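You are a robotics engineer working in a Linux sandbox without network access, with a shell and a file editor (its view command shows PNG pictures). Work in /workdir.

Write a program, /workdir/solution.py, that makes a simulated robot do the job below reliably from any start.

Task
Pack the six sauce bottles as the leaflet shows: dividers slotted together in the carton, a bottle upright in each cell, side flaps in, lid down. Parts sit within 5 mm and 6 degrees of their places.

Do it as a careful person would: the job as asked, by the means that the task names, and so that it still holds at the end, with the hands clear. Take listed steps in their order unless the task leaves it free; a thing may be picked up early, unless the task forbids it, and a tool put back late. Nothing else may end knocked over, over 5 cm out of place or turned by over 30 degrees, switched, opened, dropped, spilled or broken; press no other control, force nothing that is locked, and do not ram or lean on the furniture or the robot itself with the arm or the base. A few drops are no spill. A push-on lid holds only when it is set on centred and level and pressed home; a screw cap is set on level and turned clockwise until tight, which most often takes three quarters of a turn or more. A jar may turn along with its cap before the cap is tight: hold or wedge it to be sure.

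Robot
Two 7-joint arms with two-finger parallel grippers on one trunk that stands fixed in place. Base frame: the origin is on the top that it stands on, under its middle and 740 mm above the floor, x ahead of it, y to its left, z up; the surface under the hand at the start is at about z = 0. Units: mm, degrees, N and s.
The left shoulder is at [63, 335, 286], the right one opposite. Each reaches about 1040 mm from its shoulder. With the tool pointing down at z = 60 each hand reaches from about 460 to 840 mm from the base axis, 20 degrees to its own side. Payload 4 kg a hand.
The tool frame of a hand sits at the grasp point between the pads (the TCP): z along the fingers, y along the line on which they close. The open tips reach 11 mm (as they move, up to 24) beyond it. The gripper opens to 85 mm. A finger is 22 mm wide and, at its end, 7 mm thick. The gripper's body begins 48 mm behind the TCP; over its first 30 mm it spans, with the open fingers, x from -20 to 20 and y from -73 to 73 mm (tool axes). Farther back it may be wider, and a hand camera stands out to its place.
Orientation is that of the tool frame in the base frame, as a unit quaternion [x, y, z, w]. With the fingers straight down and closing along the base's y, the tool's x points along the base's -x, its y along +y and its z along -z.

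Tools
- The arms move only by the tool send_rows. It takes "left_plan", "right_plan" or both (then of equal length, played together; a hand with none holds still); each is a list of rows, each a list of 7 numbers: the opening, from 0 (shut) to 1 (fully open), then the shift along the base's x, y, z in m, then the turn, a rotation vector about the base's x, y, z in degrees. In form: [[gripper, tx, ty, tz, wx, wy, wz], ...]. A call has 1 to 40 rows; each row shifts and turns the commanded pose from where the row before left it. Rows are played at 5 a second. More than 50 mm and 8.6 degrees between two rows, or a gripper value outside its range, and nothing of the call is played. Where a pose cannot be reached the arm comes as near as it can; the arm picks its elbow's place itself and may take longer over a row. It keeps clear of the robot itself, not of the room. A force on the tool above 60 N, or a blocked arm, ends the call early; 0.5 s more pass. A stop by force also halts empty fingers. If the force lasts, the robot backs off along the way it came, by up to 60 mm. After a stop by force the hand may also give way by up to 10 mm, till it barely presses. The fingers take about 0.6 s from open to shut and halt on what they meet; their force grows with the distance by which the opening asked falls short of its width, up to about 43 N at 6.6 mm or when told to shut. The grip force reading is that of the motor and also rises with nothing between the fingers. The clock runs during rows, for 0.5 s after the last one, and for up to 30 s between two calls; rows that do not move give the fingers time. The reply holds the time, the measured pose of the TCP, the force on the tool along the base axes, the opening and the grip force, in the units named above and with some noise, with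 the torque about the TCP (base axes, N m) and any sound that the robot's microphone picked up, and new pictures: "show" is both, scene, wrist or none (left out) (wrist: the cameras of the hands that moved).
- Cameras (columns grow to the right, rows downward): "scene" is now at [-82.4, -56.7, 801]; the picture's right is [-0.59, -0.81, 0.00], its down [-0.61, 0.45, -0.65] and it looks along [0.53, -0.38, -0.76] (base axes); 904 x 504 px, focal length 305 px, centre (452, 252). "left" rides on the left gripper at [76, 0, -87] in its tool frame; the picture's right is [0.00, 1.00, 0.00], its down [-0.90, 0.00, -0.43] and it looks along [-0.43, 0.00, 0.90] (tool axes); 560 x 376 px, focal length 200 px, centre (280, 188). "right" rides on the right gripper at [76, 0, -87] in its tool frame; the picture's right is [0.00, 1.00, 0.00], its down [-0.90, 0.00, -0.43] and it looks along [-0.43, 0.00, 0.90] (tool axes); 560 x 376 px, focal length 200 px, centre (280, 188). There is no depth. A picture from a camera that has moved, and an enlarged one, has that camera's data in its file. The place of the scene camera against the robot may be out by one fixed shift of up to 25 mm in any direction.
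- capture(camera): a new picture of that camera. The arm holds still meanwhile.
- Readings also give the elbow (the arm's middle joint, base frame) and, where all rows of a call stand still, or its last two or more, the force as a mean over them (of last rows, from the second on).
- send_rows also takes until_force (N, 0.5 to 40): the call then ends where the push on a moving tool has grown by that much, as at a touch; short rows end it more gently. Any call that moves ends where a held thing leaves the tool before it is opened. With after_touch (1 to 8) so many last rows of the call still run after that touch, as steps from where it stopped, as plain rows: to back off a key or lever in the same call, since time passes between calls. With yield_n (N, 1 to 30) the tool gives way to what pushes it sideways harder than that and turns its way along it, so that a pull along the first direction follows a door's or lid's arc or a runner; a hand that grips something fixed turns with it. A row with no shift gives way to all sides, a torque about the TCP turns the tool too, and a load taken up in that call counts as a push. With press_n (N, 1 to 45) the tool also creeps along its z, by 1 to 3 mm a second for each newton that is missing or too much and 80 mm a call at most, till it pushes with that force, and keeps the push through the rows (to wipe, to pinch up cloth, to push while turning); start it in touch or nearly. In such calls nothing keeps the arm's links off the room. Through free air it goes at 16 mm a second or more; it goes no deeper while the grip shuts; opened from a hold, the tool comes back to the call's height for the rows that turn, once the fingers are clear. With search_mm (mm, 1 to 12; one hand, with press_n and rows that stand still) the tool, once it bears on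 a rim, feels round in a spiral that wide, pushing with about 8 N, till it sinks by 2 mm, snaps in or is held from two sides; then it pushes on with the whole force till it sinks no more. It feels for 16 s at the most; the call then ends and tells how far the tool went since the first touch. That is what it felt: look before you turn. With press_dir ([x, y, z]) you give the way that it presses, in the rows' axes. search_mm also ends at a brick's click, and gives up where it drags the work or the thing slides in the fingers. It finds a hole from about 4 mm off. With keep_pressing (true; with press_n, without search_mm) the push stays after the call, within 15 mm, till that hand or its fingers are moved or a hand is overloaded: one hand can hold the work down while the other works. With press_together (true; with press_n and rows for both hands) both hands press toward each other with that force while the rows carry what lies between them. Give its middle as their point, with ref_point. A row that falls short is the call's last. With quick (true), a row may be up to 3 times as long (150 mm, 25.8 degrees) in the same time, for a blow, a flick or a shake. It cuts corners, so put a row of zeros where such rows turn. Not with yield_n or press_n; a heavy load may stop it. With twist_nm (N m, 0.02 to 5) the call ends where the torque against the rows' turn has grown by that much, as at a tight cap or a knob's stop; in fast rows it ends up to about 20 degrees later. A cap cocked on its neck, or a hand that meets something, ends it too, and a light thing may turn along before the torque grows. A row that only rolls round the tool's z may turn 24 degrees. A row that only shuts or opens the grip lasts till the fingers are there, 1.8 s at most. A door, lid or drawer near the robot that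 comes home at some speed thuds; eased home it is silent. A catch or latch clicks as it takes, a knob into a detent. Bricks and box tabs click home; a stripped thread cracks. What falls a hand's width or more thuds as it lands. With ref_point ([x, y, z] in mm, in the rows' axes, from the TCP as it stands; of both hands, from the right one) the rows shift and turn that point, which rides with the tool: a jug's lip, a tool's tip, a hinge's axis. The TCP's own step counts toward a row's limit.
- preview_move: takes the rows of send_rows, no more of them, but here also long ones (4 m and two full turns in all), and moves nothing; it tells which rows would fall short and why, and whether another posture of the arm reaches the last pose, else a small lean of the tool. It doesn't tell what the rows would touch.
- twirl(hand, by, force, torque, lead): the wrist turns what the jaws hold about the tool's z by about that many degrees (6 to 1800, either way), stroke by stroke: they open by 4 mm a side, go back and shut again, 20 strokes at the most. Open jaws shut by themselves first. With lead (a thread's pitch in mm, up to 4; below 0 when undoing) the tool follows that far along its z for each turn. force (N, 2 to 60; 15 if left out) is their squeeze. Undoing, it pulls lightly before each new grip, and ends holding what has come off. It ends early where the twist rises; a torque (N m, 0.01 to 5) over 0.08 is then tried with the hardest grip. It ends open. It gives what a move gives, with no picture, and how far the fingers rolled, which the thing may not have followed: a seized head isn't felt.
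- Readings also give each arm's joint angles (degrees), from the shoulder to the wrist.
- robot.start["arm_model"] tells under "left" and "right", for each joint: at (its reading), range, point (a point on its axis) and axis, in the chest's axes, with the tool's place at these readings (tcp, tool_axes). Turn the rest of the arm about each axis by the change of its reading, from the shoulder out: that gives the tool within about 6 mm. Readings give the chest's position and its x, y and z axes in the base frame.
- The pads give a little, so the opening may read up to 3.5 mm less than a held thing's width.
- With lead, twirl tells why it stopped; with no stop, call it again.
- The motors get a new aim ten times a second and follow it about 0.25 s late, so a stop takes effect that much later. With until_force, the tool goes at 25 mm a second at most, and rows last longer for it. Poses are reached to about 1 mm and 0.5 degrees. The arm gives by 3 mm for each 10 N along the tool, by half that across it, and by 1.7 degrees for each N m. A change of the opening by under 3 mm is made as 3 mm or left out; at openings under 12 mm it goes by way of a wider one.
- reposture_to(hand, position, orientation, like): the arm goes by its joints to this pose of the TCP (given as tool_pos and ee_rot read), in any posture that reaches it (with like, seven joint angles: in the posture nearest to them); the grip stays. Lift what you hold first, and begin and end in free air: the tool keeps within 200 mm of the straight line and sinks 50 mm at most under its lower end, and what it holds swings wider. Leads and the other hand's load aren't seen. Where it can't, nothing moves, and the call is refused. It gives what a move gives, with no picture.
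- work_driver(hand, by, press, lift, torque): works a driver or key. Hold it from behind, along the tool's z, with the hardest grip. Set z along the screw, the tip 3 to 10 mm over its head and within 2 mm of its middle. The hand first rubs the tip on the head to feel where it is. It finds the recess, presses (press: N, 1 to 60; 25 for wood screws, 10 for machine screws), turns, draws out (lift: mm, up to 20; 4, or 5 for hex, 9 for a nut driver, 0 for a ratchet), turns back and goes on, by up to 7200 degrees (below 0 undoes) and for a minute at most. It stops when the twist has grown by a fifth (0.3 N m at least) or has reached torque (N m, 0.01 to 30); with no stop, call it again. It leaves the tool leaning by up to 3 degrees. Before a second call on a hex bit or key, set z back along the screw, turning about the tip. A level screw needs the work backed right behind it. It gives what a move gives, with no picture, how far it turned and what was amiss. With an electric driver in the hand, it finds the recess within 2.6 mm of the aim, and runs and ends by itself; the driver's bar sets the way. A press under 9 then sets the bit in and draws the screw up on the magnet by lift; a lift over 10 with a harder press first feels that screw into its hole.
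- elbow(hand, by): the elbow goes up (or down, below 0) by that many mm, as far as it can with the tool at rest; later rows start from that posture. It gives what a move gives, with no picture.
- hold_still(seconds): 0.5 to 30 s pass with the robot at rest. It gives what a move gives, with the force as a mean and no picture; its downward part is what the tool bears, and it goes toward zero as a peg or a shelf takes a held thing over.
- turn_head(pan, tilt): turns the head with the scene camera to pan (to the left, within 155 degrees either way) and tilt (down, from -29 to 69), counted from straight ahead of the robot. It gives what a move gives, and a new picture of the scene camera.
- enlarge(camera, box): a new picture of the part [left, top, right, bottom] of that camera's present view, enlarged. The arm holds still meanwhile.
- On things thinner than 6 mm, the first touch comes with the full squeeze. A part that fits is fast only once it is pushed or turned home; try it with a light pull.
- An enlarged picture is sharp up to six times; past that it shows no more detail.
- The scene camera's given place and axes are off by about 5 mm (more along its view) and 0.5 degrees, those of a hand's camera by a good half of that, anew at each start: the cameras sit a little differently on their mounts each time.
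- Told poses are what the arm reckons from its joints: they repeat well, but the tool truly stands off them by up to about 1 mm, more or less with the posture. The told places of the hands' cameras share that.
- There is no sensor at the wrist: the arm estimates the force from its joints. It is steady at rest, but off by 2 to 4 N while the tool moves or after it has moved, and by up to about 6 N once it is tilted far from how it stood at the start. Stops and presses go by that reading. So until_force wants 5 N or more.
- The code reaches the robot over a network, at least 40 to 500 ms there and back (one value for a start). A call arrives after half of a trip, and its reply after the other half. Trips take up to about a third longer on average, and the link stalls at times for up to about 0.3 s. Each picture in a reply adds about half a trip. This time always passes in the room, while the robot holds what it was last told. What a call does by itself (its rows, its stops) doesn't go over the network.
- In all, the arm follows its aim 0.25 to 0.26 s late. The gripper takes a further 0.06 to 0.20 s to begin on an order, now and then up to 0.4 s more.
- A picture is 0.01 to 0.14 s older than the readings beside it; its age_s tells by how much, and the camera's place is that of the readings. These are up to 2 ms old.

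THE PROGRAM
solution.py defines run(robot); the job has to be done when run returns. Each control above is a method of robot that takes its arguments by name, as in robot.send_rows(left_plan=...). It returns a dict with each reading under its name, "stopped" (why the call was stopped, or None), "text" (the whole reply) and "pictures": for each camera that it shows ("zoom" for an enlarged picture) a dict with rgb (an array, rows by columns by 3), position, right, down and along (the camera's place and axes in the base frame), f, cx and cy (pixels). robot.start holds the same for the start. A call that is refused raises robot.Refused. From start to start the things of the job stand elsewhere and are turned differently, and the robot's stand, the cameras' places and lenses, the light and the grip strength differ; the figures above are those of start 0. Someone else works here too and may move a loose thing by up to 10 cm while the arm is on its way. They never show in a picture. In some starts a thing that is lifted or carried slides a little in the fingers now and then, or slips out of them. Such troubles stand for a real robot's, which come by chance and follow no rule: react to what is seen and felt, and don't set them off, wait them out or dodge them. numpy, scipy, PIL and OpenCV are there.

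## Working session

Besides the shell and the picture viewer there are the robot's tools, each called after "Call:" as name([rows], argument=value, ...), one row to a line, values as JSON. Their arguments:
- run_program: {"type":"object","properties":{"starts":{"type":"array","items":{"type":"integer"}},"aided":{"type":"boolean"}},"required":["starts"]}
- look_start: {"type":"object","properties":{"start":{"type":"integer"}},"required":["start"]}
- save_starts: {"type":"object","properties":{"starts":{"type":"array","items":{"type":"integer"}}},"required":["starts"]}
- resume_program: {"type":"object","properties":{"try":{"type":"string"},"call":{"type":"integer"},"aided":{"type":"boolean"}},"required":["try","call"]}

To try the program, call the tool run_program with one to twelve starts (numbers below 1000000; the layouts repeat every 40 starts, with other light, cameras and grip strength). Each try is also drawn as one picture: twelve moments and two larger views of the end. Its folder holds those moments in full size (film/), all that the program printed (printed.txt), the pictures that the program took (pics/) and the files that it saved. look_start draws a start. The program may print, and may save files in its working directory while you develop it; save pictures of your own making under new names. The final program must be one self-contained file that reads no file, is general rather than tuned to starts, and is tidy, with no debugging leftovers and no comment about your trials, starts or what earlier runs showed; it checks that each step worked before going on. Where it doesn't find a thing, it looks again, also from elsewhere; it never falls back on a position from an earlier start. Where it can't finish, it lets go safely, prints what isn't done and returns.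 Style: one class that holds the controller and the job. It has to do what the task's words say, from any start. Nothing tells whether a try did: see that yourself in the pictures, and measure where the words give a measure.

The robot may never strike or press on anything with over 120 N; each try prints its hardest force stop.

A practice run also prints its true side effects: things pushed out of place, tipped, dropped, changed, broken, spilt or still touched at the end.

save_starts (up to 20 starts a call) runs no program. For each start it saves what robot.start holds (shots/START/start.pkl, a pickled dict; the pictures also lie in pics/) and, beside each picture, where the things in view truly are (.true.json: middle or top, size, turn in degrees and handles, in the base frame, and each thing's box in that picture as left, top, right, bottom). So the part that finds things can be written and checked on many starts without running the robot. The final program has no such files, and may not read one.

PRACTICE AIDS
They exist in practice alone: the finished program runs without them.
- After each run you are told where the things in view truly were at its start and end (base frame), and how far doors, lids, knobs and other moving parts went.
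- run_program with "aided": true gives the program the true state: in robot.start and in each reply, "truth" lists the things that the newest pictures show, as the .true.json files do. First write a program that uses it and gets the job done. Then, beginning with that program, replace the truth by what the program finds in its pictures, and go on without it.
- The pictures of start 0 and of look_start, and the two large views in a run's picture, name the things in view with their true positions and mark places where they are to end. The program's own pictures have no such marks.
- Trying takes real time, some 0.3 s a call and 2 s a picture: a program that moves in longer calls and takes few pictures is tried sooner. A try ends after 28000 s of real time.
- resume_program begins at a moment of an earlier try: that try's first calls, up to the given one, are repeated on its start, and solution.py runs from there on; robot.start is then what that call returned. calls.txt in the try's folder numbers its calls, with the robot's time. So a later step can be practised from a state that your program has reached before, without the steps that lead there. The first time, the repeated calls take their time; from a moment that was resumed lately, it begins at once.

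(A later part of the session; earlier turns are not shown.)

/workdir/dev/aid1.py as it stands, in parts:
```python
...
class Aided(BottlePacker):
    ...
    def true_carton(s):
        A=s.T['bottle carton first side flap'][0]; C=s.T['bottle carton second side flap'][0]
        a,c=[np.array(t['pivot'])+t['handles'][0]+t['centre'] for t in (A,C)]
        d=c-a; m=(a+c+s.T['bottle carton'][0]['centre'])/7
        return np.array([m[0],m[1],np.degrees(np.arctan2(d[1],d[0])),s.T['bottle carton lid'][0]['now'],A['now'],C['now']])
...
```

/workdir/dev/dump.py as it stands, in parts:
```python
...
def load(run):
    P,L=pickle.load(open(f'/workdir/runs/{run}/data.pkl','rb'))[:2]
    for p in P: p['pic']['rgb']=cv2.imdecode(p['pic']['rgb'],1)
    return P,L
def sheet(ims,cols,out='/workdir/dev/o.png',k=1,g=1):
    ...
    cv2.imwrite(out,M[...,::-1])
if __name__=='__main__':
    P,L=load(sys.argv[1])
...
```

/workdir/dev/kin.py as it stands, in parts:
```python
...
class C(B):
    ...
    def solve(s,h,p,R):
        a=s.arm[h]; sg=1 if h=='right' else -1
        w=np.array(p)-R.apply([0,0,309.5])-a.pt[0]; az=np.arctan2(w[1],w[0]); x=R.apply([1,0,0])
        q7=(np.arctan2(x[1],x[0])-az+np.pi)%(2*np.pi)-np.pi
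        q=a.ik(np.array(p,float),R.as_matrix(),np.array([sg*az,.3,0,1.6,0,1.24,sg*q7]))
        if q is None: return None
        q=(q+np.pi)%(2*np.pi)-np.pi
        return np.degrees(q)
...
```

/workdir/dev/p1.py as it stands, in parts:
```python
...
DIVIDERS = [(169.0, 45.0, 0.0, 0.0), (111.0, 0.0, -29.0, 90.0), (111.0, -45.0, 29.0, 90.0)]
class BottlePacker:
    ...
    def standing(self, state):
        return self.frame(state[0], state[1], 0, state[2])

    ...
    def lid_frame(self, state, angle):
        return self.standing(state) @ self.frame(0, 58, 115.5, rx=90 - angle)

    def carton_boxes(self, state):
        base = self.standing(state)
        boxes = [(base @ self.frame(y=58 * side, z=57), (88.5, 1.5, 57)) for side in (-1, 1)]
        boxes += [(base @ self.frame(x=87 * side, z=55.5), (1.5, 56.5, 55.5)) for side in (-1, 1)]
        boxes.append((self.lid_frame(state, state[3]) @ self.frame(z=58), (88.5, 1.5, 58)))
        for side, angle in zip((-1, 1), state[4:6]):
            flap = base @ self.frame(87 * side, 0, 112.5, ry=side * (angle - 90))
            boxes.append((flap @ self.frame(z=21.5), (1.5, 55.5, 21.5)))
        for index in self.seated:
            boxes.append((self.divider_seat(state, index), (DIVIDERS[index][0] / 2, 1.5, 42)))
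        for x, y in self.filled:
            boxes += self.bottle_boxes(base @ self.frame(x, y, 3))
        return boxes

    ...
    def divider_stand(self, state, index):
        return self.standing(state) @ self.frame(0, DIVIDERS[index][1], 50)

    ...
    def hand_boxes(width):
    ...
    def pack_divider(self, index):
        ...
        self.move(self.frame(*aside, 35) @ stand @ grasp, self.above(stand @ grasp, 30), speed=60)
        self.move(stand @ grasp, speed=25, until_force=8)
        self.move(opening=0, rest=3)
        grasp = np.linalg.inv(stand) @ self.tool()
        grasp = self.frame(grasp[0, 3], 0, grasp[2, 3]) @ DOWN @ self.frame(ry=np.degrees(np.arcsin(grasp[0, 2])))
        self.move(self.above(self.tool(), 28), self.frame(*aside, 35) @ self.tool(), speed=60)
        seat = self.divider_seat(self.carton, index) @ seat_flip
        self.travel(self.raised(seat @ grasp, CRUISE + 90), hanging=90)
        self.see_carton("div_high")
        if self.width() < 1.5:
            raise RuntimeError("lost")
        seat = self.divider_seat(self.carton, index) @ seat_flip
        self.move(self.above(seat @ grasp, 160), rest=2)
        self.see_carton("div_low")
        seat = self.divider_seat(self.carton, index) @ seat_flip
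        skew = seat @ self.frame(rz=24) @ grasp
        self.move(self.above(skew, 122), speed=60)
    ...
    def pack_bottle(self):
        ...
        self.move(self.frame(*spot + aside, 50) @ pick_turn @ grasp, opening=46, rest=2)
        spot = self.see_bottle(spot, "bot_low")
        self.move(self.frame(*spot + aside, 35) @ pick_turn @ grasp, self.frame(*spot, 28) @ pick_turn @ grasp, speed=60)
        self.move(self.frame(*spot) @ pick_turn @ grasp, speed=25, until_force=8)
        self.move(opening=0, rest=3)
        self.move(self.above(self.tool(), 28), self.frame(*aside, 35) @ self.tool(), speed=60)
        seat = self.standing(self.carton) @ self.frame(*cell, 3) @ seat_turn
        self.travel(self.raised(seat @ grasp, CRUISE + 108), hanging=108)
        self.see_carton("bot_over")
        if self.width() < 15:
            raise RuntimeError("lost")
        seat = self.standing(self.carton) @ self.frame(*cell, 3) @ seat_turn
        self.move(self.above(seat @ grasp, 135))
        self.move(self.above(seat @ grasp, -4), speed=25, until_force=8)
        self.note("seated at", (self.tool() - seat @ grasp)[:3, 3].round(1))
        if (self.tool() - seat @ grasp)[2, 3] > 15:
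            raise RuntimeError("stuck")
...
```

View /workdir/dev/o.png

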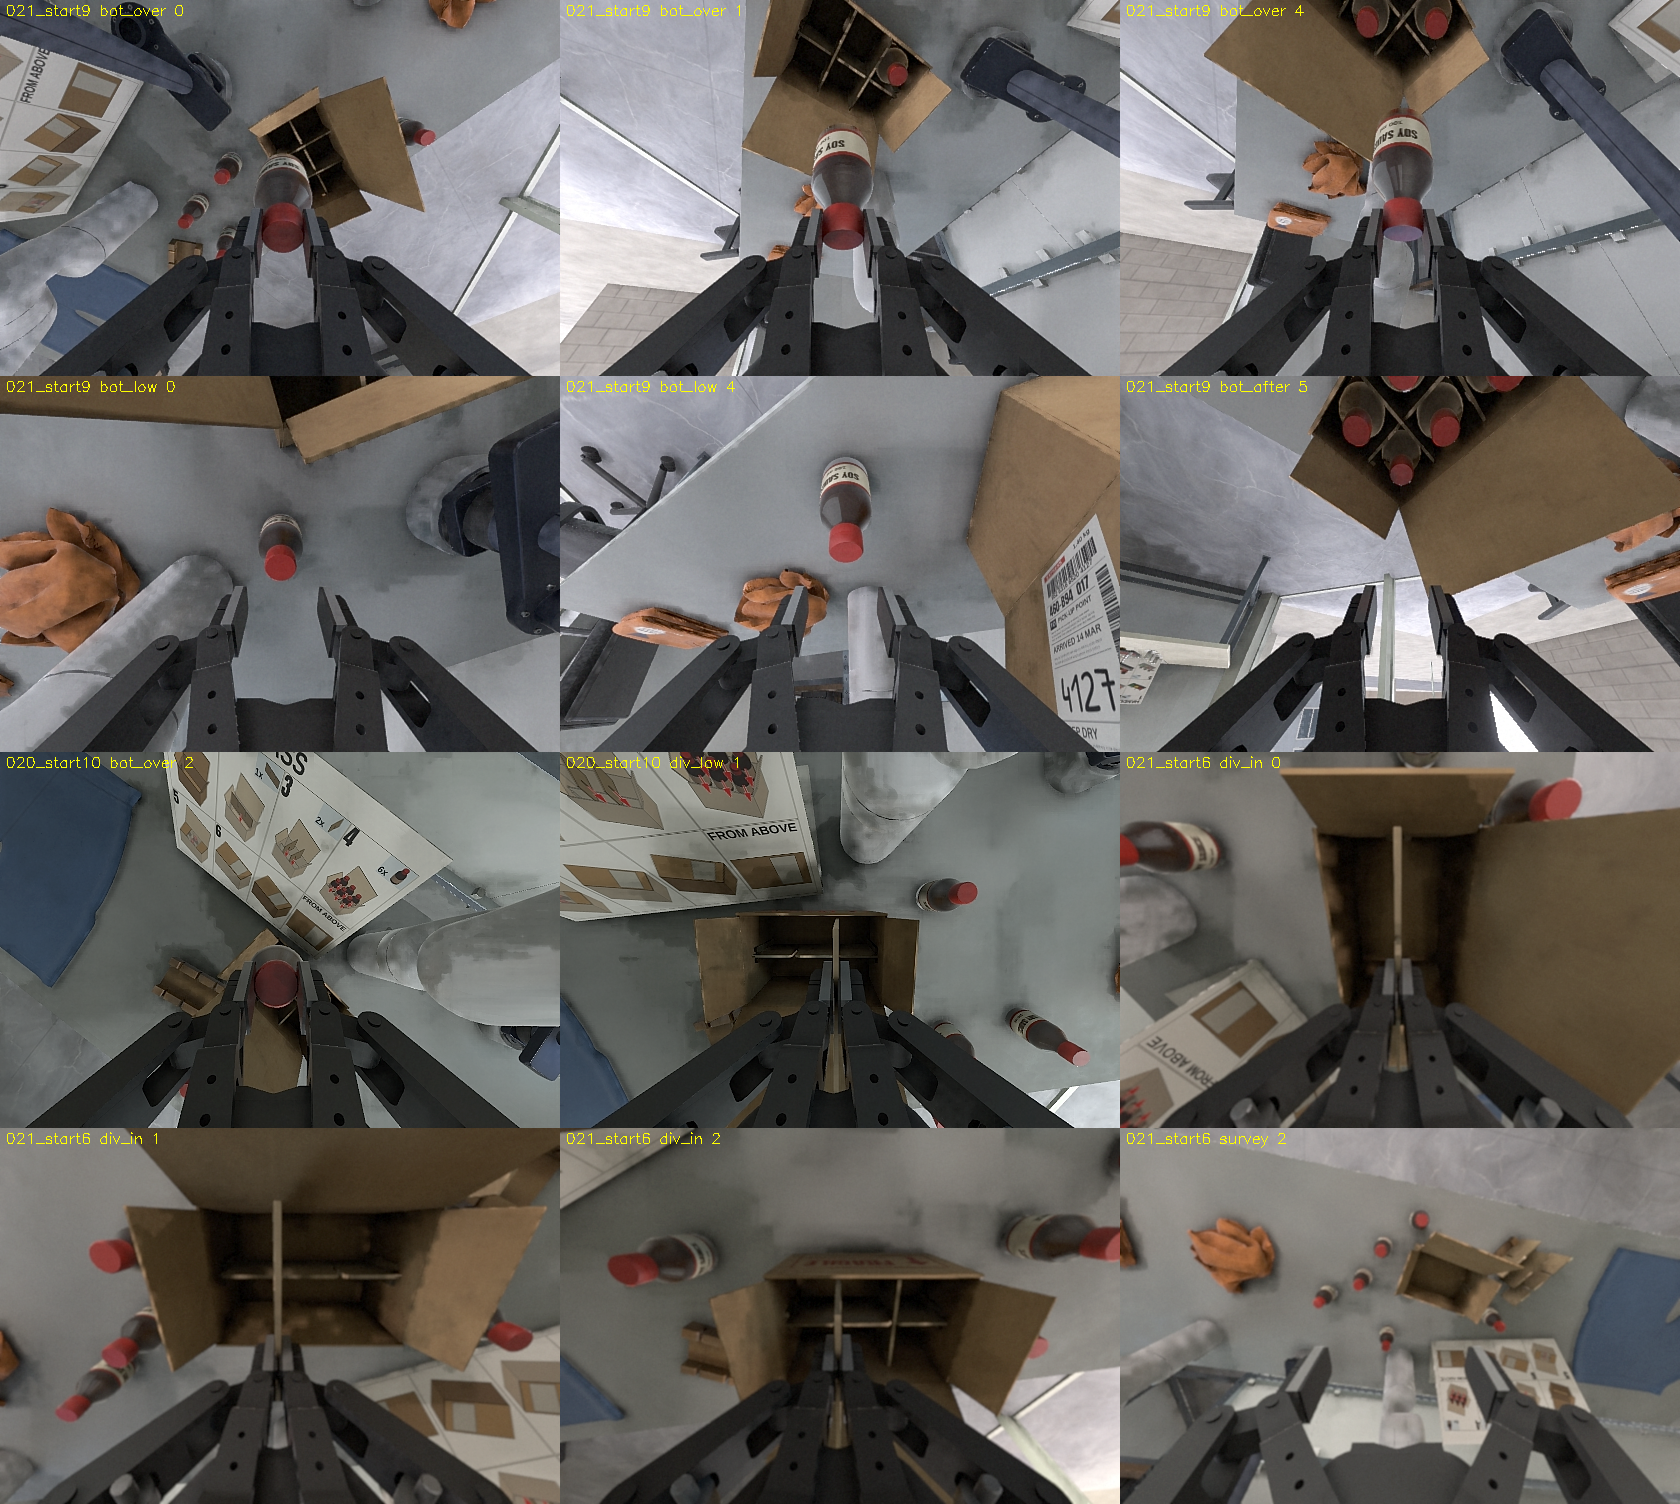

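```bash
cd /workdir; cat > dev/col.py <<'E'
import sys,glob; sys.path[:0]=['/workdir','/workdir/dev']
from dump import *
np.set_printoptions(precision=2,suppress=True,linewidth=200)
def proj(p,X):
    d=np.array(X,float)-p['position']; return np.stack([d@p['right'],d@p['down']],-1)/(d@p['along'])[...,None]*p['f']+[p['cx'],p['cy']]
for run in sorted(glob.glob('runs/02[01]_*')):
    P,L=load(run[5:]); W=[]
    for p in P[:12]:
        im=cv2.GaussianBlur(p['pic']['rgb'].astype('f4'),(0,0),1.2)[:215]+1; l=np.log(im); c=np.stack([l[...,0]-l[...,1],l[...,1]-l[...,2]],-1).reshape(-1,2)
        W.append(np.median(c[np.abs(c).max(1)<.15],0))
    W=np.array(W); w=np.median(W[1:4],0); S={}
    for p in P[1:]:
        im=cv2.GaussianBlur(p['pic']['rgb'].astype('f4'),(0,0),.8)+1
        for t in p['truth']:
            if t['name'] in('sauce bottle','bottle carton lid','bottle carton first side flap','orange t-shirt','divider rest'):
                u,v=proj(p['pic'],np.array(t['centre'])+[0,0,44*(t['name']=='sauce bottle')]).astype(int)
                if 0<=u<560 and 0<=v<200:
                    l=np.log(im[v,u]); S.setdefault(t['name'][-4:],[]).append([l[0]-l[1]-w[0],l[1]-l[2]-w[1],im[v,u,0]])
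    print(run[9:],'wb',w,'sd',W[1:].std(0),*[f"{k} rg{np.percentile(np.array(v)[:,0],[15,85])} gb{np.percentile(np.array(v)[:,1],[15,85])}" for k,v in sorted(S.items()) if k in(' lid','ttle','hirt','rest')])
E
python3 dev/col.py
```

```text
start10 wb [-0.04  0.01] sd [0.   0.02]  lid rg[0.19 0.23] gb[0.34 0.41] hirt rg[0.55 0.55] gb[0.59 0.59] rest rg[0.23 0.29] gb[0.38 0.46] ttle rg[0.65 1.24] gb[0.04 0.19]
start26 wb [-0.03 -0.02] sd [0.01 0.02]  lid rg[0.22 0.27] gb[0.37 0.41] rest rg[0.2  0.28] gb[0.34 0.45] ttle rg[0.24 1.16] gb[0.06 0.33]
start31 wb [ 0.   -0.03] sd [0.   0.02]  lid rg[0.23 0.24] gb[0.35 0.39] hirt rg[0.53 0.53] gb[0.56 0.56] rest rg[0.23 0.29] gb[0.36 0.44] ttle rg[0.75 1.16] gb[0.05 0.17]
start0 wb [-0.03  0.  ] sd [0.01 0.01]  lid rg[0.24 0.25] gb[0.35 0.37] hirt rg[0.54 0.56] gb[0.44 0.52] rest rg[0.25 0.29] gb[0.38 0.5 ] ttle rg[0.71 1.22] gb[0.03 0.17]
start1 wb [0.03 0.04] sd [0.01 0.01]  lid rg[0.25 0.25] gb[0.37 0.37] ttle rg[0.69 1.13] gb[0.07 0.12]
start16 wb [-0.01 -0.  ] sd [0.01 0.01]  lid rg[0.12 0.26] gb[0.21 0.38] rest rg[0.2  0.34] gb[0.3  0.53] ttle rg[0.78 1.26] gb[0.05 0.15]
start19 wb [-0.02 -0.03] sd [0.01 0.02]  lid rg[0.2  0.24] gb[0.2 0.4] hirt rg[0.58 0.58] gb[0.57 0.57] rest rg[0.09 0.29] gb[0.23 0.48] ttle rg[0.23 1.13] gb[0.06 0.25]
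start2 wb [0.07 0.06] sd [0.01 0.02]  lid rg[0.25 0.27] gb[0.39 0.41] hirt rg[0.53 0.53] gb[0.54 0.54] rest rg[0.18 0.26] gb[0.36 0.44] ttle rg[0.73 1.13] gb[0.06 0.18]
start3 wb [-0.03 -0.03] sd [0.   0.02]  lid rg[0.25 0.27] gb[0.38 0.43] hirt rg[0.53 0.53] gb[0.58 0.58] rest rg[0.21 0.28] gb[0.33 0.43] ttle rg[0.29 1.18] gb[0.03 0.24]
start5 wb [-0.01 -0.  ] sd [0.01 0.02]  lid rg[0.23 0.26] gb[0.35 0.41] rest rg[0.14 0.28] gb[0.26 0.49] ttle rg[0.93 1.15] gb[0.05 0.1 ]
start6 wb [0.03 0.05] sd [0.01 0.01]  lid rg[0.18 0.21] gb[0.33 0.37] hirt rg[0.57 0.57] gb[0.61 0.61] rest rg[0.2  0.28] gb[0.31 0.47] ttle rg[0.68 1.15] gb[0.05 0.2 ]
start66 wb [-0.02 -0.03] sd [0.01 0.02]  lid rg[0.24 0.26] gb[0.41 0.43] rest rg[0.16 0.26] gb[0.31 0.47] ttle rg[0.27 1.11] gb[0.02 0.39]
start7 wb [-0.04 -0.01] sd [0.01 0.01]  lid rg[0.22 0.25] gb[0.37 0.4 ] hirt rg[0.56 0.58] gb[0.51 0.54] rest rg[0.24 0.28] gb[0.4  0.49] ttle rg[0.25 1.26] gb[0.03 0.26]
start8 wb [-0.03 -0.02] sd [0.01 0.01]  lid rg[0.25 0.26] gb[0.43 0.46] rest rg[0.17 0.22] gb[0.24 0.39] ttle rg[0.82 1.17] gb[0.01 0.11]
start9 wb [-0.01 -0.06] sd [0.   0.02]  lid rg[0.24 0.27] gb[0.43 0.47] hirt rg[0.51 0.54] gb[0.46 0.58] rest rg[0.2  0.27] gb[0.37 0.47] ttle rg[0.31 1.24] gb[0.05 0.24]
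```

```bash
cd /workdir; cat > dev/vis.py <<'E'
import sys; sys.path[:0]=['/workdir/dev']
from p1 import *
from types import SimpleNamespace
class Vis(BottlePacker):
    mount=np.zeros(6)
    @staticmethod
    def frame(x=0, y=0, z=0, rz=0, ry=0, rx=0):
        (a, b, c), (d, e, f) = np.cos(np.radians([rz, ry, rx])), np.sin(np.radians([rz, ry, rx]))
        return np.array([[a * b, a * e * f - d * c, a * e * c + d * f, x],
                         [d * b, d * e * f + a * c, d * e * c - a * f, y],
                         [-e, b * f, b * c, z],
                         [0, 0, 0, 1]])

    @staticmethod
    def apply(pose, points):
        return np.asarray(points) @ pose[:3, :3].T + pose[:3, 3]

    def rest_boxes(self, state):
        base = self.standing(state)
        boxes = [(base @ self.frame(z=4), (43, 70, 4))]
        boxes += [(base @ self.frame(x, y, 16), (9, length, 8)) for x in (-34, 34)
                  for y, length in ((-59, 11), (-22.5, 19.5), (22.5, 19.5), (59, 11))]
        return boxes + [(self.divider_stand(state, index), (DIVIDERS[index][0] / 2, 1.5, 42)) for index in self.waiting]

    def develop(self, shot, blind, mounted):
        rgb = cv2.GaussianBlur(shot["rgb"].astype(np.float32), (0, 0), 0.7) + 2
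        tint = np.log(rgb / rgb[..., 1:2])
        rgb /= np.exp(np.median(tint[np.abs(tint).max(-1) < 0.15], axis=0))
        red, yellow = np.log(rgb[..., 0] / rgb[..., 1]), np.log(rgb[..., 1] / rgb[..., 2])
        card = np.minimum.reduce([(yellow - 0.06) / 0.2, red / 0.12, (0.5 - red) / 0.1]).clip(0, 1)
        pose = np.eye(4)
        pose[:3] = np.transpose([shot[key] for key in ("right", "down", "along", "position")])
        return SimpleNamespace(rgb=rgb, card=card, yellow=rgb[..., 1] - rgb[..., 2], red=red - 0.8 * yellow.clip(0), pose=pose, blind=blind,
                               focal=shot["f"], centre=np.array([shot["cx"], shot["cy"]]) - 0.5, mounted=mounted)

    def camera(self, view):
        return view.pose @ self.frame(*self.mount) if view.mounted else view.pose

    def sample(self, view, layer, points):
        local = self.apply(np.linalg.inv(self.camera(view)), points)
        pixels = local[..., :2] / local[..., 2:].clip(1) * view.focal + view.centre
        return cv2.remap(layer, pixels.clip(-9, 9999).astype(np.float32), None, cv2.INTER_LINEAR, borderValue=(np.nan,) * 3)

    def covered(self, eye, points, boxes):
        hit = np.zeros(points.shape[:-1], bool)
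        for pose, half in boxes:
            origin, ray = (eye - pose[:3, 3]) @ pose[:3, :3], (points - eye) @ pose[:3, :3] + 1e-9
            middle, spread = -origin / ray, np.abs(half / ray)
            hit |= (middle + spread).min(-1) > (middle - spread).max(-1).clip(0)
        return hit

    def outline(self, eye, boxes):
        owners, spots, points, normals = [], [], [], []
        for owner, (pose, half) in enumerate(boxes):
            origin = (eye - pose[:3, 3]) @ pose[:3, :3]
            for axis, a, b in itertools.product(range(3), (-1, 1), (-1, 1)):
                signs = np.roll([0, a, b], axis)
                if (signs * origin > half).sum() == 1:
                    count = int(half[axis] / 2) + 1
                    along = np.eye(3)[axis]
                    local = signs * half + np.outer((np.arange(count) * 2 + 1) / count - 1, along * half)
                    normal = np.cross(along, signs * half - origin)
                    normal *= np.sign(normal @ (signs * half)) / np.linalg.norm(normal)
                    owners += [owner] * count
                    spots.append(np.c_[local, np.ones(count)])
                    points.append(self.apply(pose, local))
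                    normals += [pose[:3, :3] @ normal] * count
        return np.array(owners), np.concatenate(spots), np.concatenate(points), np.array(normals)

    def trace(self, view, boxes, others, reach):
        camera = self.camera(view)
        eye = camera[:3, 3]
        owners, spots, points, normals = self.outline(eye, boxes)
        pixel = ((points - eye) @ camera[:3, 2]).clip(1)[:, None] / view.focal
        keep = ~self.covered(eye, points + np.multiply.outer([0.3, 1.5, 3], pixel * normals), boxes + others).any(0)
        keep &= ~self.covered(eye, points + np.multiply.outer([-4, 0, 4], pixel * normals), view.blind).any(0)
        steps = np.arange(-reach - 4, reach + 4.1, 0.5)
        lines = points[:, None] + steps[:, None] * (pixel * normals)[:, None]
        card, yellow = self.sample(view, view.card, lines), self.sample(view, view.yellow, lines)
        keep &= np.isfinite(card[:, np.abs(steps) <= 4]).all(1)
        steps = steps[4:-4]
        gate = np.nan_to_num(card[:, 2:-6] - card[:, 8:]).clip(0)
        drop = np.nan_to_num(yellow[:, 3:-5] - yellow[:, 5:-3]).clip(0)
        peak = np.argmax(gate ** 2 * drop ** 0.5 * np.exp(-(steps / reach) ** 2 / 2), axis=1)
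        weight = drop ** 4 * (np.abs(steps - steps[peak, None]) <= 1.5) + 1e-9
        offset = weight @ steps / weight.sum(1)
        found = keep & (gate[np.arange(len(peak)), peak] > 0.35)
        planes = normals @ camera[:3, :3] / pixel
        return SimpleNamespace(owners=owners[found], spots=spots[found], planes=planes[found], offset=offset[found], expected=keep.sum(), points=points, keep=keep, found=found, normals=normals)

    def fit(self, views, model, state, spread, others=(), reaches=(8, 4, 2, 2), calibrate=False):
        size = len(state)
        start = np.r_[state, self.mount] if calibrate else np.array(state, float)
        spread = np.r_[spread, [3] * 3, [0.4] * 3] if calibrate else np.array(spread, float)
        values = start.copy()
        for reach in reaches:
            traces = [self.trace(view, model(values[:size]), list(others), reach) for view in views]

            def offsets(trial):
                if calibrate:
                    self.mount = trial[size:]
                poses = np.array([pose for pose, _ in model(trial[:size])])
                return np.concatenate([np.einsum("ni,nij,nj->n", edge.planes, (np.linalg.inv(self.camera(view)) @ poses)[edge.owners, :3], edge.spots)
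                                       for view, edge in zip(views, traces)])

            slopes = np.transpose([offsets(values + step) for step in np.eye(len(values)) * 0.01]) / 0.01
            seen = np.concatenate([edge.offset for edge in traces])
            change = np.zeros(len(values))
            for scale in np.geomspace(reach, 0.5, 6):
                weighted = slopes.T / (1 + ((seen - slopes @ change) / scale) ** 2) / 2
                information = weighted @ slopes + np.diag(spread ** -2)
                change = np.linalg.solve(information, weighted @ seen - (values - start) / spread ** 2)
            values = values + change
            offsets(values)
        matched = (np.abs(seen - slopes @ change) < 1.2).sum()
        self.dbg = traces, seen - slopes @ change, np.sqrt(np.diag(np.linalg.inv(information)))
        return values[:size], matched / (sum(edge.expected for edge in traces) + 10)
E
cat > dev/vt.py <<'E'
import sys,glob,pickle,time; sys.path[:0]=['/workdir/dev']
from dump import *
from vis import *
np.set_printoptions(precision=1,suppress=True,linewidth=200)
class R: start=pickle.load(open('/workdir/shots/0/start.pkl','rb'))
def prep(run):
    P,L=load(run); a=Vis(R); T={}; hist=[]
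    for name,k,r in L:
        new={}
        for t in r.get('truth',[]): new.setdefault(t['name'],[]).append(t)
        T={**T,**new}; hist.append(T)
    first=hist[min(11,len(hist)-1)]
    for p in P:
        T={**first,**hist[p['call']]}; p['T']=T
        A=T['bottle carton first side flap'][0]; C=T['bottle carton second side flap'][0]; D=T['bottle carton lid'][0]
        d=np.array(C['pivot'])+C['handles'][0]+C['centre']-A['pivot']-A['handles'][0]-A['centre']; m=(np.array(A['pivot'])+C['pivot']+T['bottle carton'][0]['centre'])/3
        p['carton']=np.array([m[0],m[1],np.degrees(np.arctan2(d[1],d[0])),D['now'],A['now'],C['now']])
        t=T.get('divider rest',[None])[0]; p['rest']=t and np.array([*t['centre'][:2],t['yaw']+90])
        held=p['kind'] in('div_high','div_low','div_in')
        p['waiting']=list(range(len(p['seated'])+held,3))
        blind=[]
        if p['cam']!='scene':
            lo,hi=a.hand_boxes(p['width']); blind=[(p['tool']@a.frame(*(l+h)/2),(h-l)/2+2) for l,h in zip(lo,hi) if h[0]<40]
            if held: blind.append((p['tool']@a.frame(z=40),(110,3,60)))
            if p['kind']=='bot_over': blind.append((a.frame(*p['tool'][:3,3]-[0,0,55]),(26,26,52)))
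        p['view']=a.develop(p['pic'],blind,p['cam']!='scene')
    return a,[p for p in P if p['cam']!='left']
def setup(a,p): a.seated=p['seated']; a.filled=p['filled']; a.waiting=p['waiting']
def px(a,v,X):
    l=a.apply(np.linalg.inv(a.camera(v)),X); return l[...,:2]/l[...,2:].clip(1)*v.focal+v.centre
def draw(a,p,e,txt=''):
    im=p['pic']['rgb'].copy(); U=px(a,p['view'],e.points).round().astype(int); ok=e.found.copy(); ok[e.found]=np.abs(e.offset)<1.2
    for (u,v),k,f in zip(U,e.keep,ok):
        if k: cv2.circle(im,(int(u),int(v)),0 if f else 1,(0,255,0) if f else (255,0,255))
    cv2.putText(im,p['kind']+' '+txt,(5,15),0,.5,(255,255,0)); return im
if __name__=='__main__':
    for run in sorted(glob.glob('runs/02[01]_*')):
        if run.endswith('start1'): continue
        a,P=prep(run[5:]); C=[p for p in P if p['kind']=='calib']; setup(a,C[0]); t0=time.time()
        s,q=a.fit([p['view'] for p in C],a.carton_boxes,C[0]['carton']+[4,-4,3,0,0,0],[20,20,10,10,10,10],a.rest_boxes(C[0]['rest']),(12,8,4,2,2),True)
        print(run[9:],s-C[0]['carton'],'%.2f'%q,a.mount[:3],(a.mount[3:]*10),'rms %.2f'%(1.48*np.median(np.abs(a.dbg[1]))),'mean %.2f'%np.median(a.dbg[1]),a.dbg[2][6:9],'%.1fs'%(time.time()-t0))
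E
export OMP_NUM_THREADS=1; python3 dev/vt.py
```

```text
start10 [ 0.4  0.4 -0.3  0.4  4.9  4.4] 0.58 [ 1.6 -0.4  4.7] [1.  2.7 1.9] rms 0.45 mean -0.15 [0.9 0.5 0.4] 0.2s
start26 [0.8 0.4 0.2 0.7 4.8 4.1] 0.70 [0.6 0.4 2.2] [0.7 2.  0.7] rms 0.38 mean -0.16 [0.8 0.4 0.3] 0.2s
start31 [0.1 0.3 0.1 0.6 6.9 4.1] 0.64 [0.8 3.2 3.1] [-0.   0.5  0.6] rms 0.56 mean -0.17 [0.8 0.6 0.5] 0.2s
start0 [-0.3 -0.1  0.2  0.8  4.4  6. ] 0.56 [ 1.8  2.3 -2.4] [ 0.3  1.2 -0.4] rms 0.62 mean -0.21 [0.9 0.6 0.4] 0.2s
start16 [ 0.2 -0.  -0.1  0.8  6.2  3.3] 0.63 [-3.3 -0.4 -0.8] [-0.6 -2.2 -0.9] rms 0.51 mean -0.17 [0.8 0.5 0.4] 0.2s
start19 [-0.4  0.   0.1  1.3  6.   5.7] 0.60 [ 2.8  0.2 -1.4] [ 0.2  1.4 -1. ] rms 0.56 mean -0.13 [0.8 0.5 0.4] 0.2s
start2 [-0.   0.1  0.2  0.6  3.8  5.7] 0.67 [-0.7 -2.3  2.9] [ 0.4  0.7 -0.9] rms 0.63 mean -0.24 [0.7 0.5 0.4] 0.2s
start3 [-0.6 -0.3  0.2  0.4  4.3  4.9] 0.71 [-2.  -1.2 -0.6] [0.5 0.7 2.6] rms 0.56 mean -0.24 [0.8 0.4 0.4] 0.2s
start5 [-0.4  0.4 -0.1  1.1  6.7  3.6] 0.63 [ 0.3 -0.2 -4. ] [ 0.3  0.8 -2.2] rms 0.53 mean -0.19 [0.7 0.7 0.5] 0.2s
start6 [-0.5  0.1  0.   1.5  6.3  6.2] 0.55 [ 1.2  1.4 -5.6] [0.1 0.9 2.3] rms 0.53 mean -0.13 [0.9 0.6 0.4] 0.2s
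start66 [1.3 1.4 0.1 0.8 4.4 4.2] 0.71 [ 1.3 -0.3 -1.5] [-0.5 -0.7  1.5] rms 0.44 mean -0.17 [0.8 0.4 0.4] 0.2s
start7 [-0.6 -0.6  0.2  0.8  3.7  5.5] 0.69 [-1.4 -2.4  2.5] [ 0.9  1.9 -2.2] rms 0.52 mean -0.23 [0.8 0.4 0.4] 0.2s
start8 [-0.5  0.2  0.2  0.3  2.8  5.4] 0.74 [-2.5  0.1 -6.7] [ 0.6  0.5 -0.3] rms 0.41 mean -0.20 [0.7 0.4 0.4] 0.2s
start9 [-1.   0.  -0.1  0.8  3.6  5.5] 0.73 [-1.8 -0.2 -1.1] [-0.7 -1.5  2.6] rms 0.56 mean -0.26 [0.7 0.4 0.4] 0.2s
```

```bash
cd /workdir; cat > dev/v2.py <<'E'
from vt import *
ims=[]
for run in ('021_start0','021_start6'):
    a,P=prep(run); C=[p for p in P if p['kind']=='calib']; setup(a,C[0])
    s,q=a.fit([p['view'] for p in C],a.carton_boxes,C[0]['carton'],[20,20,10,10,10,10],a.rest_boxes(C[0]['rest']),(12,8,4,2,2),True)
    ims+=[draw(a,p,e)[0:280,80:480] for p,e in zip(C,a.dbg[0])]
M=np.vstack([np.hstack(ims[:3]),np.hstack(ims[3:])]); cv2.imwrite('dev/o.png',cv2.resize(M[...,::-1],None,fx=1.6,fy=1.6,interpolation=cv2.INTER_CUBIC))
E
export OMP_NUM_THREADS=1; python3 dev/v2.py
```

```text
(no output)
```

View /workdir/dev/o.png

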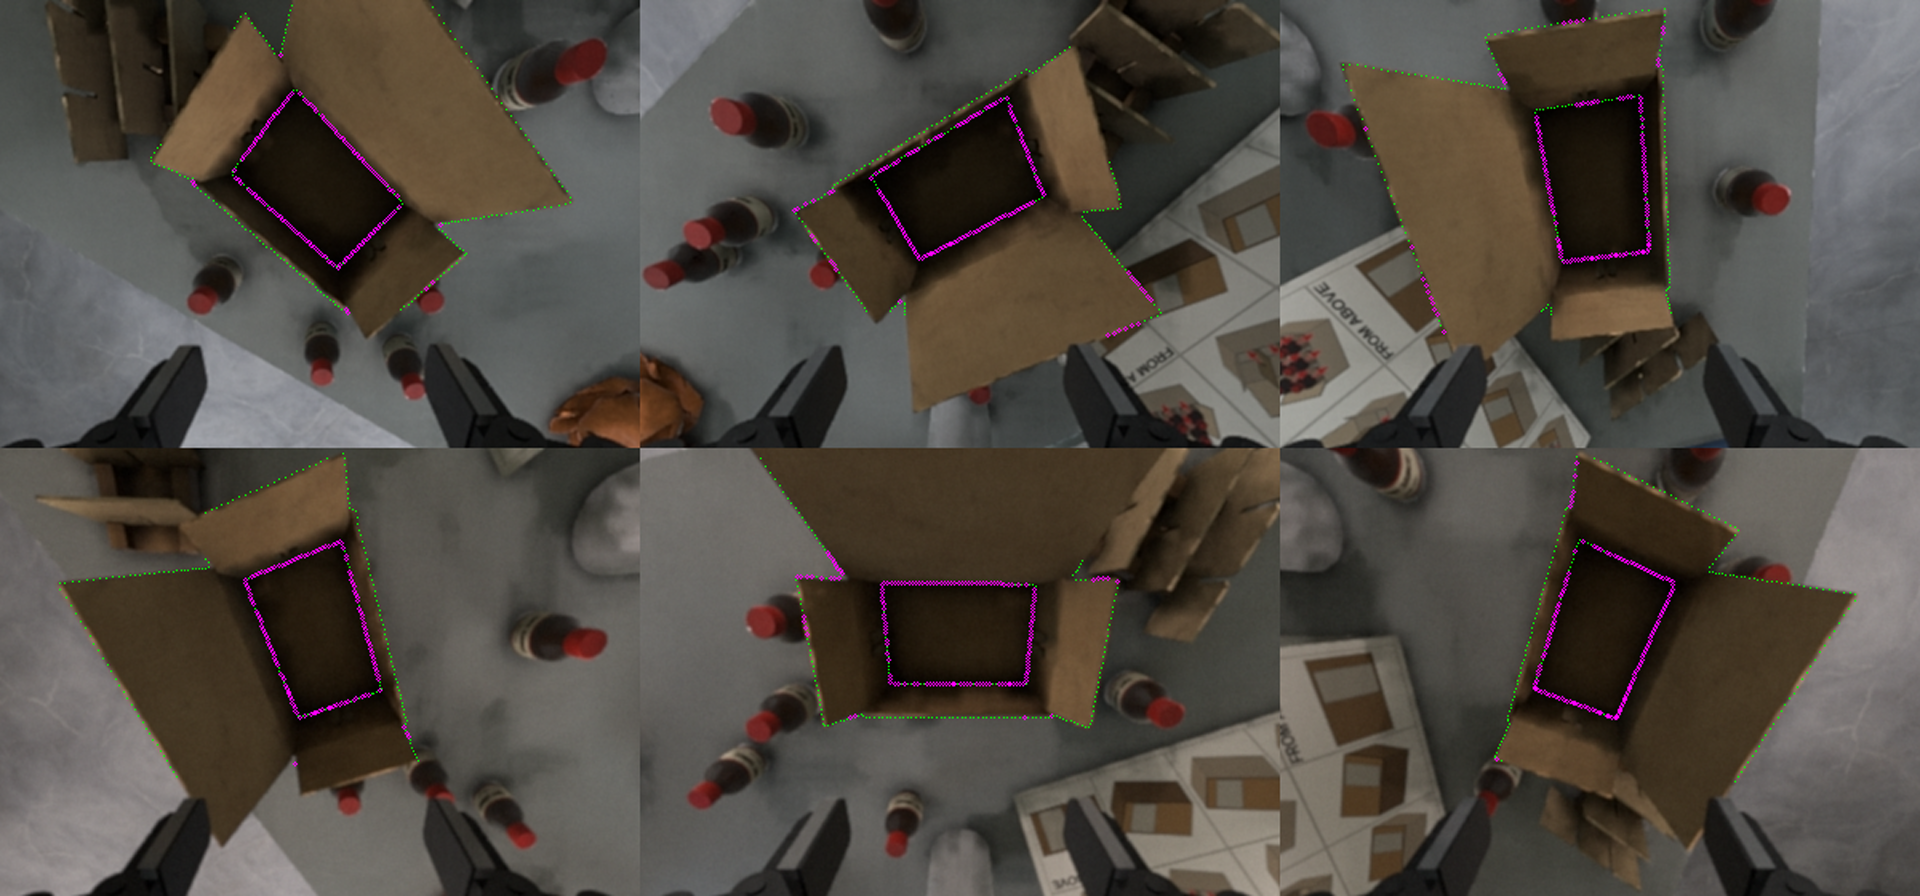

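```bash
cd /workdir; cat > dev/v3.py <<'E'
from vt import *
names='L W Hf Hs lidL lidW lidOff flapL flapW flapOff | rX rY rH railX railW railH divTop longL shortL'.split()
g0=np.array([88.5,59.5,114,111,116,88.5,0,43,55.5,0]); r0=np.array([43,70,8,34,9,24,92,84.5,55.5])
out=[]
for run in sorted(glob.glob('runs/02[01]_*')):
    if run.endswith('start1'): continue
    a,P=prep(run[5:]); C=[p for p in P[1:11]]; setup(a,C[0]); F=a.frame
    def model(s):
        L,W,Hf,Hs,lL,lW,lO,fL,fW,fO=s[3:]; base=a.standing(s)
        b=[(base@F(y=(W-1.5)*k,z=Hf/2),(L,1.5,Hf/2)) for k in(-1,1)]+[(base@F(x=(L-1.5)*k,z=Hs/2),(1.5,W-3,Hs/2)) for k in(-1,1)]+[(base@F(z=1.5),(L-3,W-3,1.5))]
        b.append((a.lid_frame(s,112)@F(0,lO,lL/2),(lW,1.5,lL/2)))
        for k in(-1,1): b.append((base@F(87*k,0,112.5,ry=k*28)@F(k*fO,0,fL/2),(1.5,fW,fL/2)))
        return b
    s,q=a.fit([p['view'] for p in C],model,np.r_[C[0]['carton'][:3],g0],[20,20,10,.01,.01,.01]+[3]*7,a.rest_boxes(C[0]['rest']),(8,4,2,2,2),True)
    m=np.median(a.dbg[1]); rms=1.48*np.median(np.abs(a.dbg[1]))
    def rest(s):
        X,Y,H,rx,rw,rh,top,l,sh=s[3:]; base=a.standing(s)
        b=[(base@F(z=H/2),(X,Y,H/2))]+[(base@F(k*rx,0,(rh+H)/2),(rw,Y,(rh-H)/2)) for k in(-1,1)]
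        return b+[(base@F(0,y,(top+8)/2),(h,1.5,(top-8)/2)) for y,h in((45,l),(0,sh),(-45,sh))]
    r,q2=a.fit([p['view'] for p in C[:8]],rest,np.r_[C[0]['rest'],r0],[20,20,10]+[3]*9,model(s),(4,2,2,2))
    print(run[9:],(s[:3]-C[0]['carton'][:3]),s[6:]-g0[3:],'%.2f rms %.2f m %.2f'%(q,rms,m),a.mount[:3],r[:3]-C[0]['rest'],'%.2f'%q2); out.append(np.r_[s[3:],0,r[3:],a.mount[:3],a.mount[3:]*10])
print(dict(zip(names,np.median(out,0).round(1).tolist()))); print(np.mean(out,0)[-6:],np.std(out,0))
E
export OMP_NUM_THREADS=1; python3 dev/v3.py
```

```text
start10 [-0.   0.4 -0. ] [2.6 2.  0.  0.8 0.4 0.  3.2] 0.97 rms 0.31 m -0.06 [ 1.1 -0.   3.5] [ 0.4  0.8 -0.2] 0.90
start26 [0.6 0.4 0. ] [-4.5  0.9 -0.   0.6  2.4 -0.   0.9] 0.94 rms 0.32 m -0.03 [0.8 0.7 2. ] [ 0.  -0.4  0.1] 0.95
start31 [0.4 0.3 0. ] [0.4 0.9 0.  0.4 1.8 0.  2. ] 0.90 rms 0.50 m -0.09 [1.4 3.4 2.7] [0.7 0.6 0.3] 0.81
start0 [-0.6  0.1  0.2] [-2.9 -0.7 -0.   1.1  1.7 -0.   1.2] 0.90 rms 0.51 m -0.18 [ 2.4  2.3 -1.5] [ 0.1 -0.4  0.5] 0.82
start16 [0.3 0.6 0. ] [4.  0.3 0.  2.  1.8 0.  2. ] 0.95 rms 0.42 m -0.15 [-2.9  0.2 -1.2] [0.3 0.4 0.3] 0.88
start19 [-0.4  0.2  0.1] [ 5.6  0.3 -0.   1.9 -0.7 -0.   4. ] 0.93 rms 0.43 m -0.06 [ 3.   0.3 -0.5] [0.5 1.2 0.7] 0.84
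start2 [-0.   0.5  0.2] [3.2 0.7 0.  0.3 0.1 0.  2.3] 0.92 rms 0.46 m -0.13 [-0.7 -2.4  3.3] [-0.5  0.6 -0.7] 0.86
start3 [-0.3 -0.2 -0. ] [ 2.2 -0.2  0.   1.   1.9  0.   1.9] 0.94 rms 0.40 m -0.06 [-2.3 -1.  -0.6] [-0.1 -0.5  0.1] 0.88
start5 [ 0.1 -0.  -0.1] [ 0.  -0.9  0.   0.8  1.5  0.   1.3] 0.93 rms 0.42 m -0.18 [ 0.6 -0.1 -2.4] [0.7 0.2 0.5] 0.91
start6 [-0.2 -0.1 -0.1] [-0.3  0.   0.   1.5  1.4  0.   2.4] 0.92 rms 0.56 m -0.10 [-0.2  0.1 -5. ] [-0.6 -0.   0.1] 0.76
start66 [1.4 1.3 0.1] [-8.1  0.3 -0.   1.1  2.1 -0.   1.2] 0.91 rms 0.33 m -0.02 [ 2.  -0.5 -1.9] [1.  0.4 0.3] 0.94
start7 [-0.2 -0.2  0.3] [-0.2  0.2 -0.   0.8  0.7 -0.   1.9] 0.95 rms 0.43 m -0.15 [-1.1 -2.2  3. ] [-0.1 -0.7 -0.3] 0.88
start8 [-0.1  0.5  0. ] [-0.2 -1.2  0.   0.9 -0.2  0.   2.3] 0.96 rms 0.33 m -0.10 [-1.8 -0.2 -6.2] [-0.2  0.9  0.1] 0.96
start9 [-0.7 -0.1  0. ] [ 0.9  0.5 -0.   1.5 -0.8 -0.   3.5] 0.96 rms 0.38 m -0.07 [-2.4  0.5 -1. ] [-1.2  0.5  0.2] 0.85
{'L': 88.5, 'W': 59.5, 'Hf': 114.0, 'Hs': 111.2, 'lidL': 116.3, 'lidW': 88.5, 'lidOff': 1.0, 'flapL': 44.4, 'flapW': 55.5, 'flapOff': 2.0, '|': 0.0, 'rX': 43.0, 'rY': 70.0, 'rH': 8.3, 'railX': 33.6, 'railW': 9.0, 'railH': 23.6, 'divTop': 91.9, 'longL': 84.5, 'shortL': 55.5}
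[-0.   0.1 -0.4  0.7  0.4  0.5] [0.  0.  0.  3.4 0.8 0.  0.5 1.  0.  0.9 0.  0.  0.  1.6 0.3 0.  0.7 0.6 0.  0.  1.9 1.4 2.9 1.8 1.7 1.5]
```

```bash
cd /workdir; python3 - <<'E'
s=open('dev/vis.py').read()
s=s.replace("poses = np.array([pose for pose, _ in model(trial[:size])])","poses = np.array([pose * [*half, 1] for pose, half in model(trial[:size])])")
s=s.replace("spots.append(np.c_[local, np.ones(count)])","spots.append(np.c_[local / half, np.ones(count)])")
open('dev/vis.py','w').write(s)
E
export OMP_NUM_THREADS=1; python3 dev/v3.py
```

```text
start10 [-0.1  0.4 -0.1] [ 0.   1.1  0.   0.8  2.8 -1.2  0.5] 0.97 rms 0.22 m -0.03 [ 1.1 -0.1  3.6] [ 0.3  0.8 -0.2] 0.92
start26 [ 0.7  0.2 -0.1] [ 0.1  1.1 -0.4  0.1  2.6 -1.2  0.1] 0.96 rms 0.24 m 0.04 [1.  0.8 2. ] [-0.1 -0.2  0.2] 0.95
start31 [ 0.5  0.5 -0. ] [ 0.2  1.7 -0.2  0.2  3.9 -1.8 -0.8] 0.94 rms 0.42 m -0.06 [1.4 3.5 2.6] [0.1 0.7 0.4] 0.85
start0 [-0.6 -0.   0.2] [ 0.3 -0.3 -0.6  0.5  2.4 -1.5 -0.1] 0.93 rms 0.39 m -0.05 [ 2.  2. -1.] [ 0.2 -0.2  0.5] 0.85
start16 [ 0.   0.7 -0. ] [-0.3  1.1 -0.3  1.5  3.2 -1.4 -0.1] 0.97 rms 0.35 m -0.11 [-3.1  0.5 -1.4] [0.2 0.5 0.4] 0.87
start19 [-0.3  0.1  0.1] [-0.7  0.1 -0.4  1.4  2.1 -1.3  1. ] 0.94 rms 0.38 m -0.02 [ 3.   0.2 -0.1] [0.6 1.2 0.6] 0.85
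start2 [-0.   0.3  0.1] [-0.5  0.3 -0.5  0.1  2.6 -1.5 -0.4] 0.94 rms 0.31 m -0.04 [-0.9 -2.5  3.7] [-0.4  0.7 -0.7] 0.88
start3 [-0.5 -0.3 -0.1] [ 0.2 -0.6 -0.3  0.8  2.2 -1.4  0.2] 0.95 rms 0.32 m -0.03 [-1.7 -1.7  0.3] [-0.2 -0.4  0.1] 0.91
start5 [-0.   0.1 -0.1] [-0.2 -0.1 -0.6  0.4  2.2 -1.7 -0.1] 0.97 rms 0.31 m -0.06 [ 0.7  0.4 -2.1] [0.6 0.3 0.4] 0.95
start6 [-0.4  0.1 -0.1] [-0.1  0.4 -0.5  1.2  2.6 -1.5  0.5] 0.95 rms 0.51 m -0.07 [-0.1  0.3 -4.8] [-0.8  0.   0.2] 0.78
start66 [ 1.4  1.2 -0. ] [-0.1  0.5 -0.2  0.8  2.3 -1.2  0.4] 0.96 rms 0.29 m 0.04 [ 2.2 -0.6 -1.7] [0.9 0.5 0.3] 0.94
start7 [-0.2 -0.3  0.1] [-0.   1.  -0.5  0.2  2.5 -1.5 -0.2] 0.97 rms 0.31 m -0.05 [-1.3 -1.8  3. ] [-0.1 -0.6 -0.4] 0.92
start8 [ 0.   0.4 -0. ] [-0.2 -0.1 -0.5  0.3  1.9 -1.4  0.2] 0.98 rms 0.27 m -0.05 [-2.1  0.1 -6.2] [-0.4  1.   0.1] 0.97
start9 [-0.6 -0.2  0.1] [-0.1  0.5 -0.4  1.   1.9 -1.5  0.7] 0.98 rms 0.34 m -0.03 [-2.4  0.6 -0.7] [-1.3  0.4  0.1] 0.86
{'L': 88.5, 'W': 59.5, 'Hf': 114.0, 'Hs': 110.9, 'lidL': 116.4, 'lidW': 88.1, 'lidOff': 0.6, 'flapL': 45.5, 'flapW': 54.1, 'flapOff': 0.1, '|': 0.0, 'rX': 41.8, 'rY': 69.5, 'rH': 8.6, 'railX': 34.0, 'railW': 8.1, 'railH': 24.2, 'divTop': 91.3, 'longL': 84.0, 'shortL': 55.3}
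[-0.   0.1 -0.2  0.8  0.3  0.3] [0.  0.  0.  0.3 0.6 0.2 0.5 0.5 0.2 0.5 0.  0.9 0.3 0.6 0.5 0.5 1.2 0.8 0.4 0.3 1.8 1.5 2.9 1.9 1.6 1.3]
```

```bash
cd /workdir; python3 - <<'E'
s=open('dev/vis.py').read()
s=s.replace("    def rest_boxes",'''    def carton_boxes(self, state):
        base = self.standing(state)
        boxes = [(base @ self.frame(z=1.5), (87, 58, 1.5))]
        boxes += [(base @ self.frame(y=58 * side, z=57), (88.5, 1.5, 57)) for side in (-1, 1)]
        boxes += [(base @ self.frame(x=87 * side, z=55.5), (1.5, 56.5, 55.5)) for side in (-1, 1)]
        boxes.append((self.lid_frame(state, state[3]) @ self.frame(0, 0.5, 58), (88.2, 1.5, 58.4)))
        for side, angle in zip((-1, 1), state[4:6]):
            flap = base @ self.frame(87 * side, 0, 112.5, ry=side * (angle - 90))
            boxes.append((flap @ self.frame(z=22.5), (1.5, 54.2, 23)))
        return boxes

    def rest_boxes''')
s=s.replace("(9, length, 8)) for x in (-34, 34)","(8, length, 8)) for x in (-34, 34)").replace("(43, 70, 4)","(42, 70, 4)")
open('dev/vis.py','w').write(s)
E
cat > dev/v4.py <<'E'
from vt import *
S={}; rng=np.random.default_rng(0); bad=[]
for run in sorted(glob.glob('runs/02[01]_*')):
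    if run.endswith('start1') or run.endswith('26'): continue
    a,P=prep(run[5:]); C=P[1:7]; setup(a,C[0])
    s,q=a.fit([p['view'] for p in C],a.carton_boxes,C[0]['carton']+[4,-4,3,0,0,0],[20,20,10,2,2,2],a.rest_boxes(C[0]['rest']),(12,8,4,2,2),True)
    for p in P[7:]:
        setup(a,p); k=p['kind']
        if k in('bot_high','bot_low','err'): continue
        if k.startswith('rest'):
            tr=p['rest']; s,q=a.fit([p['view']],a.rest_boxes,tr+rng.normal(0,1,3)*[1.5,1.5,1],[5,5,3],a.carton_boxes(p['carton'])); k+=str(len(p['seated']))
        else:
            tr=p['carton']; s,q=a.fit([p['view']],a.carton_boxes,tr+rng.normal(0,1,6)*[1.5,1.5,1,0,0,0],[5,5,3,2,2,2],a.rest_boxes(p['rest']))
        e=s-tr; e[:2]=e[:2]@a.standing(tr)[:2,:2]; S.setdefault(k,[]).append([*e[:3],q,*a.dbg[2][:2]])
        if np.abs(e[:2]).max()>2 or q<.6: bad.append(draw(a,p,a.dbg[0][0],f'{run[14:]} {e[:3]} {q:.2f} {a.dbg[2][:2]}'))
np.set_printoptions(precision=2)
for k,v in S.items(): v=np.array(v); print(k,len(v),'rms',np.sqrt((v[:,:3]**2).mean(0)),'max',np.abs(v[:,:3]).max(0),'q',np.percentile(v[:,3],[0,50]),'sig',np.median(v[:,4:],0),v[:,4:].max(0))
print(len(bad)); sheet(bad[:9],3,g=.8)
E
export OMP_NUM_THREADS=1; python3 dev/v4.py
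```

```text
rest_high0 13 rms [0.71 0.82 0.36] max [1.53 1.25 0.7 ] q [0.77 0.88] sig [0.28 0.24] [0.32 0.35]
rest_low0 13 rms [0.54 0.66 0.39] max [0.91 1.08 0.79] q [0.79 0.88] sig [0.21 0.2 ] [0.25 0.23]
div_high 36 rms [0.51 0.57 0.14] max [1.11 2.07 0.29] q [0.88 0.93] sig [0.32 0.37] [0.45 0.75]
div_low 36 rms [0.49 0.53 0.13] max [1.07 1.69 0.34] q [0.83 0.92] sig [0.26 0.31] [0.4  0.63]
div_after 32 rms [0.54 0.5  0.15] max [1.16 1.9  0.41] q [0.87 0.93] sig [0.28 0.34] [0.43 0.65]
rest_high1 13 rms [0.98 0.59 0.66] max [1.8  1.22 0.93] q [0.74 0.83] sig [0.33 0.29] [0.38 0.46]
rest_low1 13 rms [1.29 0.48 0.53] max [3.1  0.85 1.  ] q [0.6  0.84] sig [0.28 0.25] [0.5  0.31]
rest_high2 10 rms [1.51 0.81 0.67] max [3.31 2.01 0.92] q [0.56 0.82] sig [0.38 0.33] [0.55 0.73]
rest_low2 10 rms [2.21 0.65 0.57] max [6.56 1.17 1.22] q [0.56 0.83] sig [0.36 0.3 ] [0.52 0.41]
bot_over 52 rms [0.49 0.39 0.14] max [1.19 1.06 0.44] q [0.73 0.91] sig [0.4  0.45] [1.86 1.29]
bot_after 51 rms [0.54 0.48 0.17] max [1.51 0.98 0.5 ] q [0.72 0.91] sig [0.32 0.35] [0.93 1.1 ]
flap_before 14 rms [0.7  0.58 0.25] max [1.55 1.33 0.65] q [0.88 0.93] sig [0.47 0.43] [0.6  0.65]
flap_after 14 rms [0.58 0.3  0.17] max [1.12 0.63 0.34] q [0.82 0.92] sig [0.3  0.29] [0.36 0.34]
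lid_before 7 rms [0.28 0.57 0.14] max [0.44 1.   0.19] q [0.85 0.94] sig [0.34 0.2 ] [0.39 0.38]
lid_after 7 rms [0.5  0.19 0.19] max [0.85 0.37 0.41] q [0.84 0.92] sig [0.23 0.25] [0.28 0.26]
div_in 30 rms [0.56 0.57 0.16] max [1.55 1.46 0.34] q [0.67 0.9 ] sig [0.24 0.26] [0.3  0.44]
7
```

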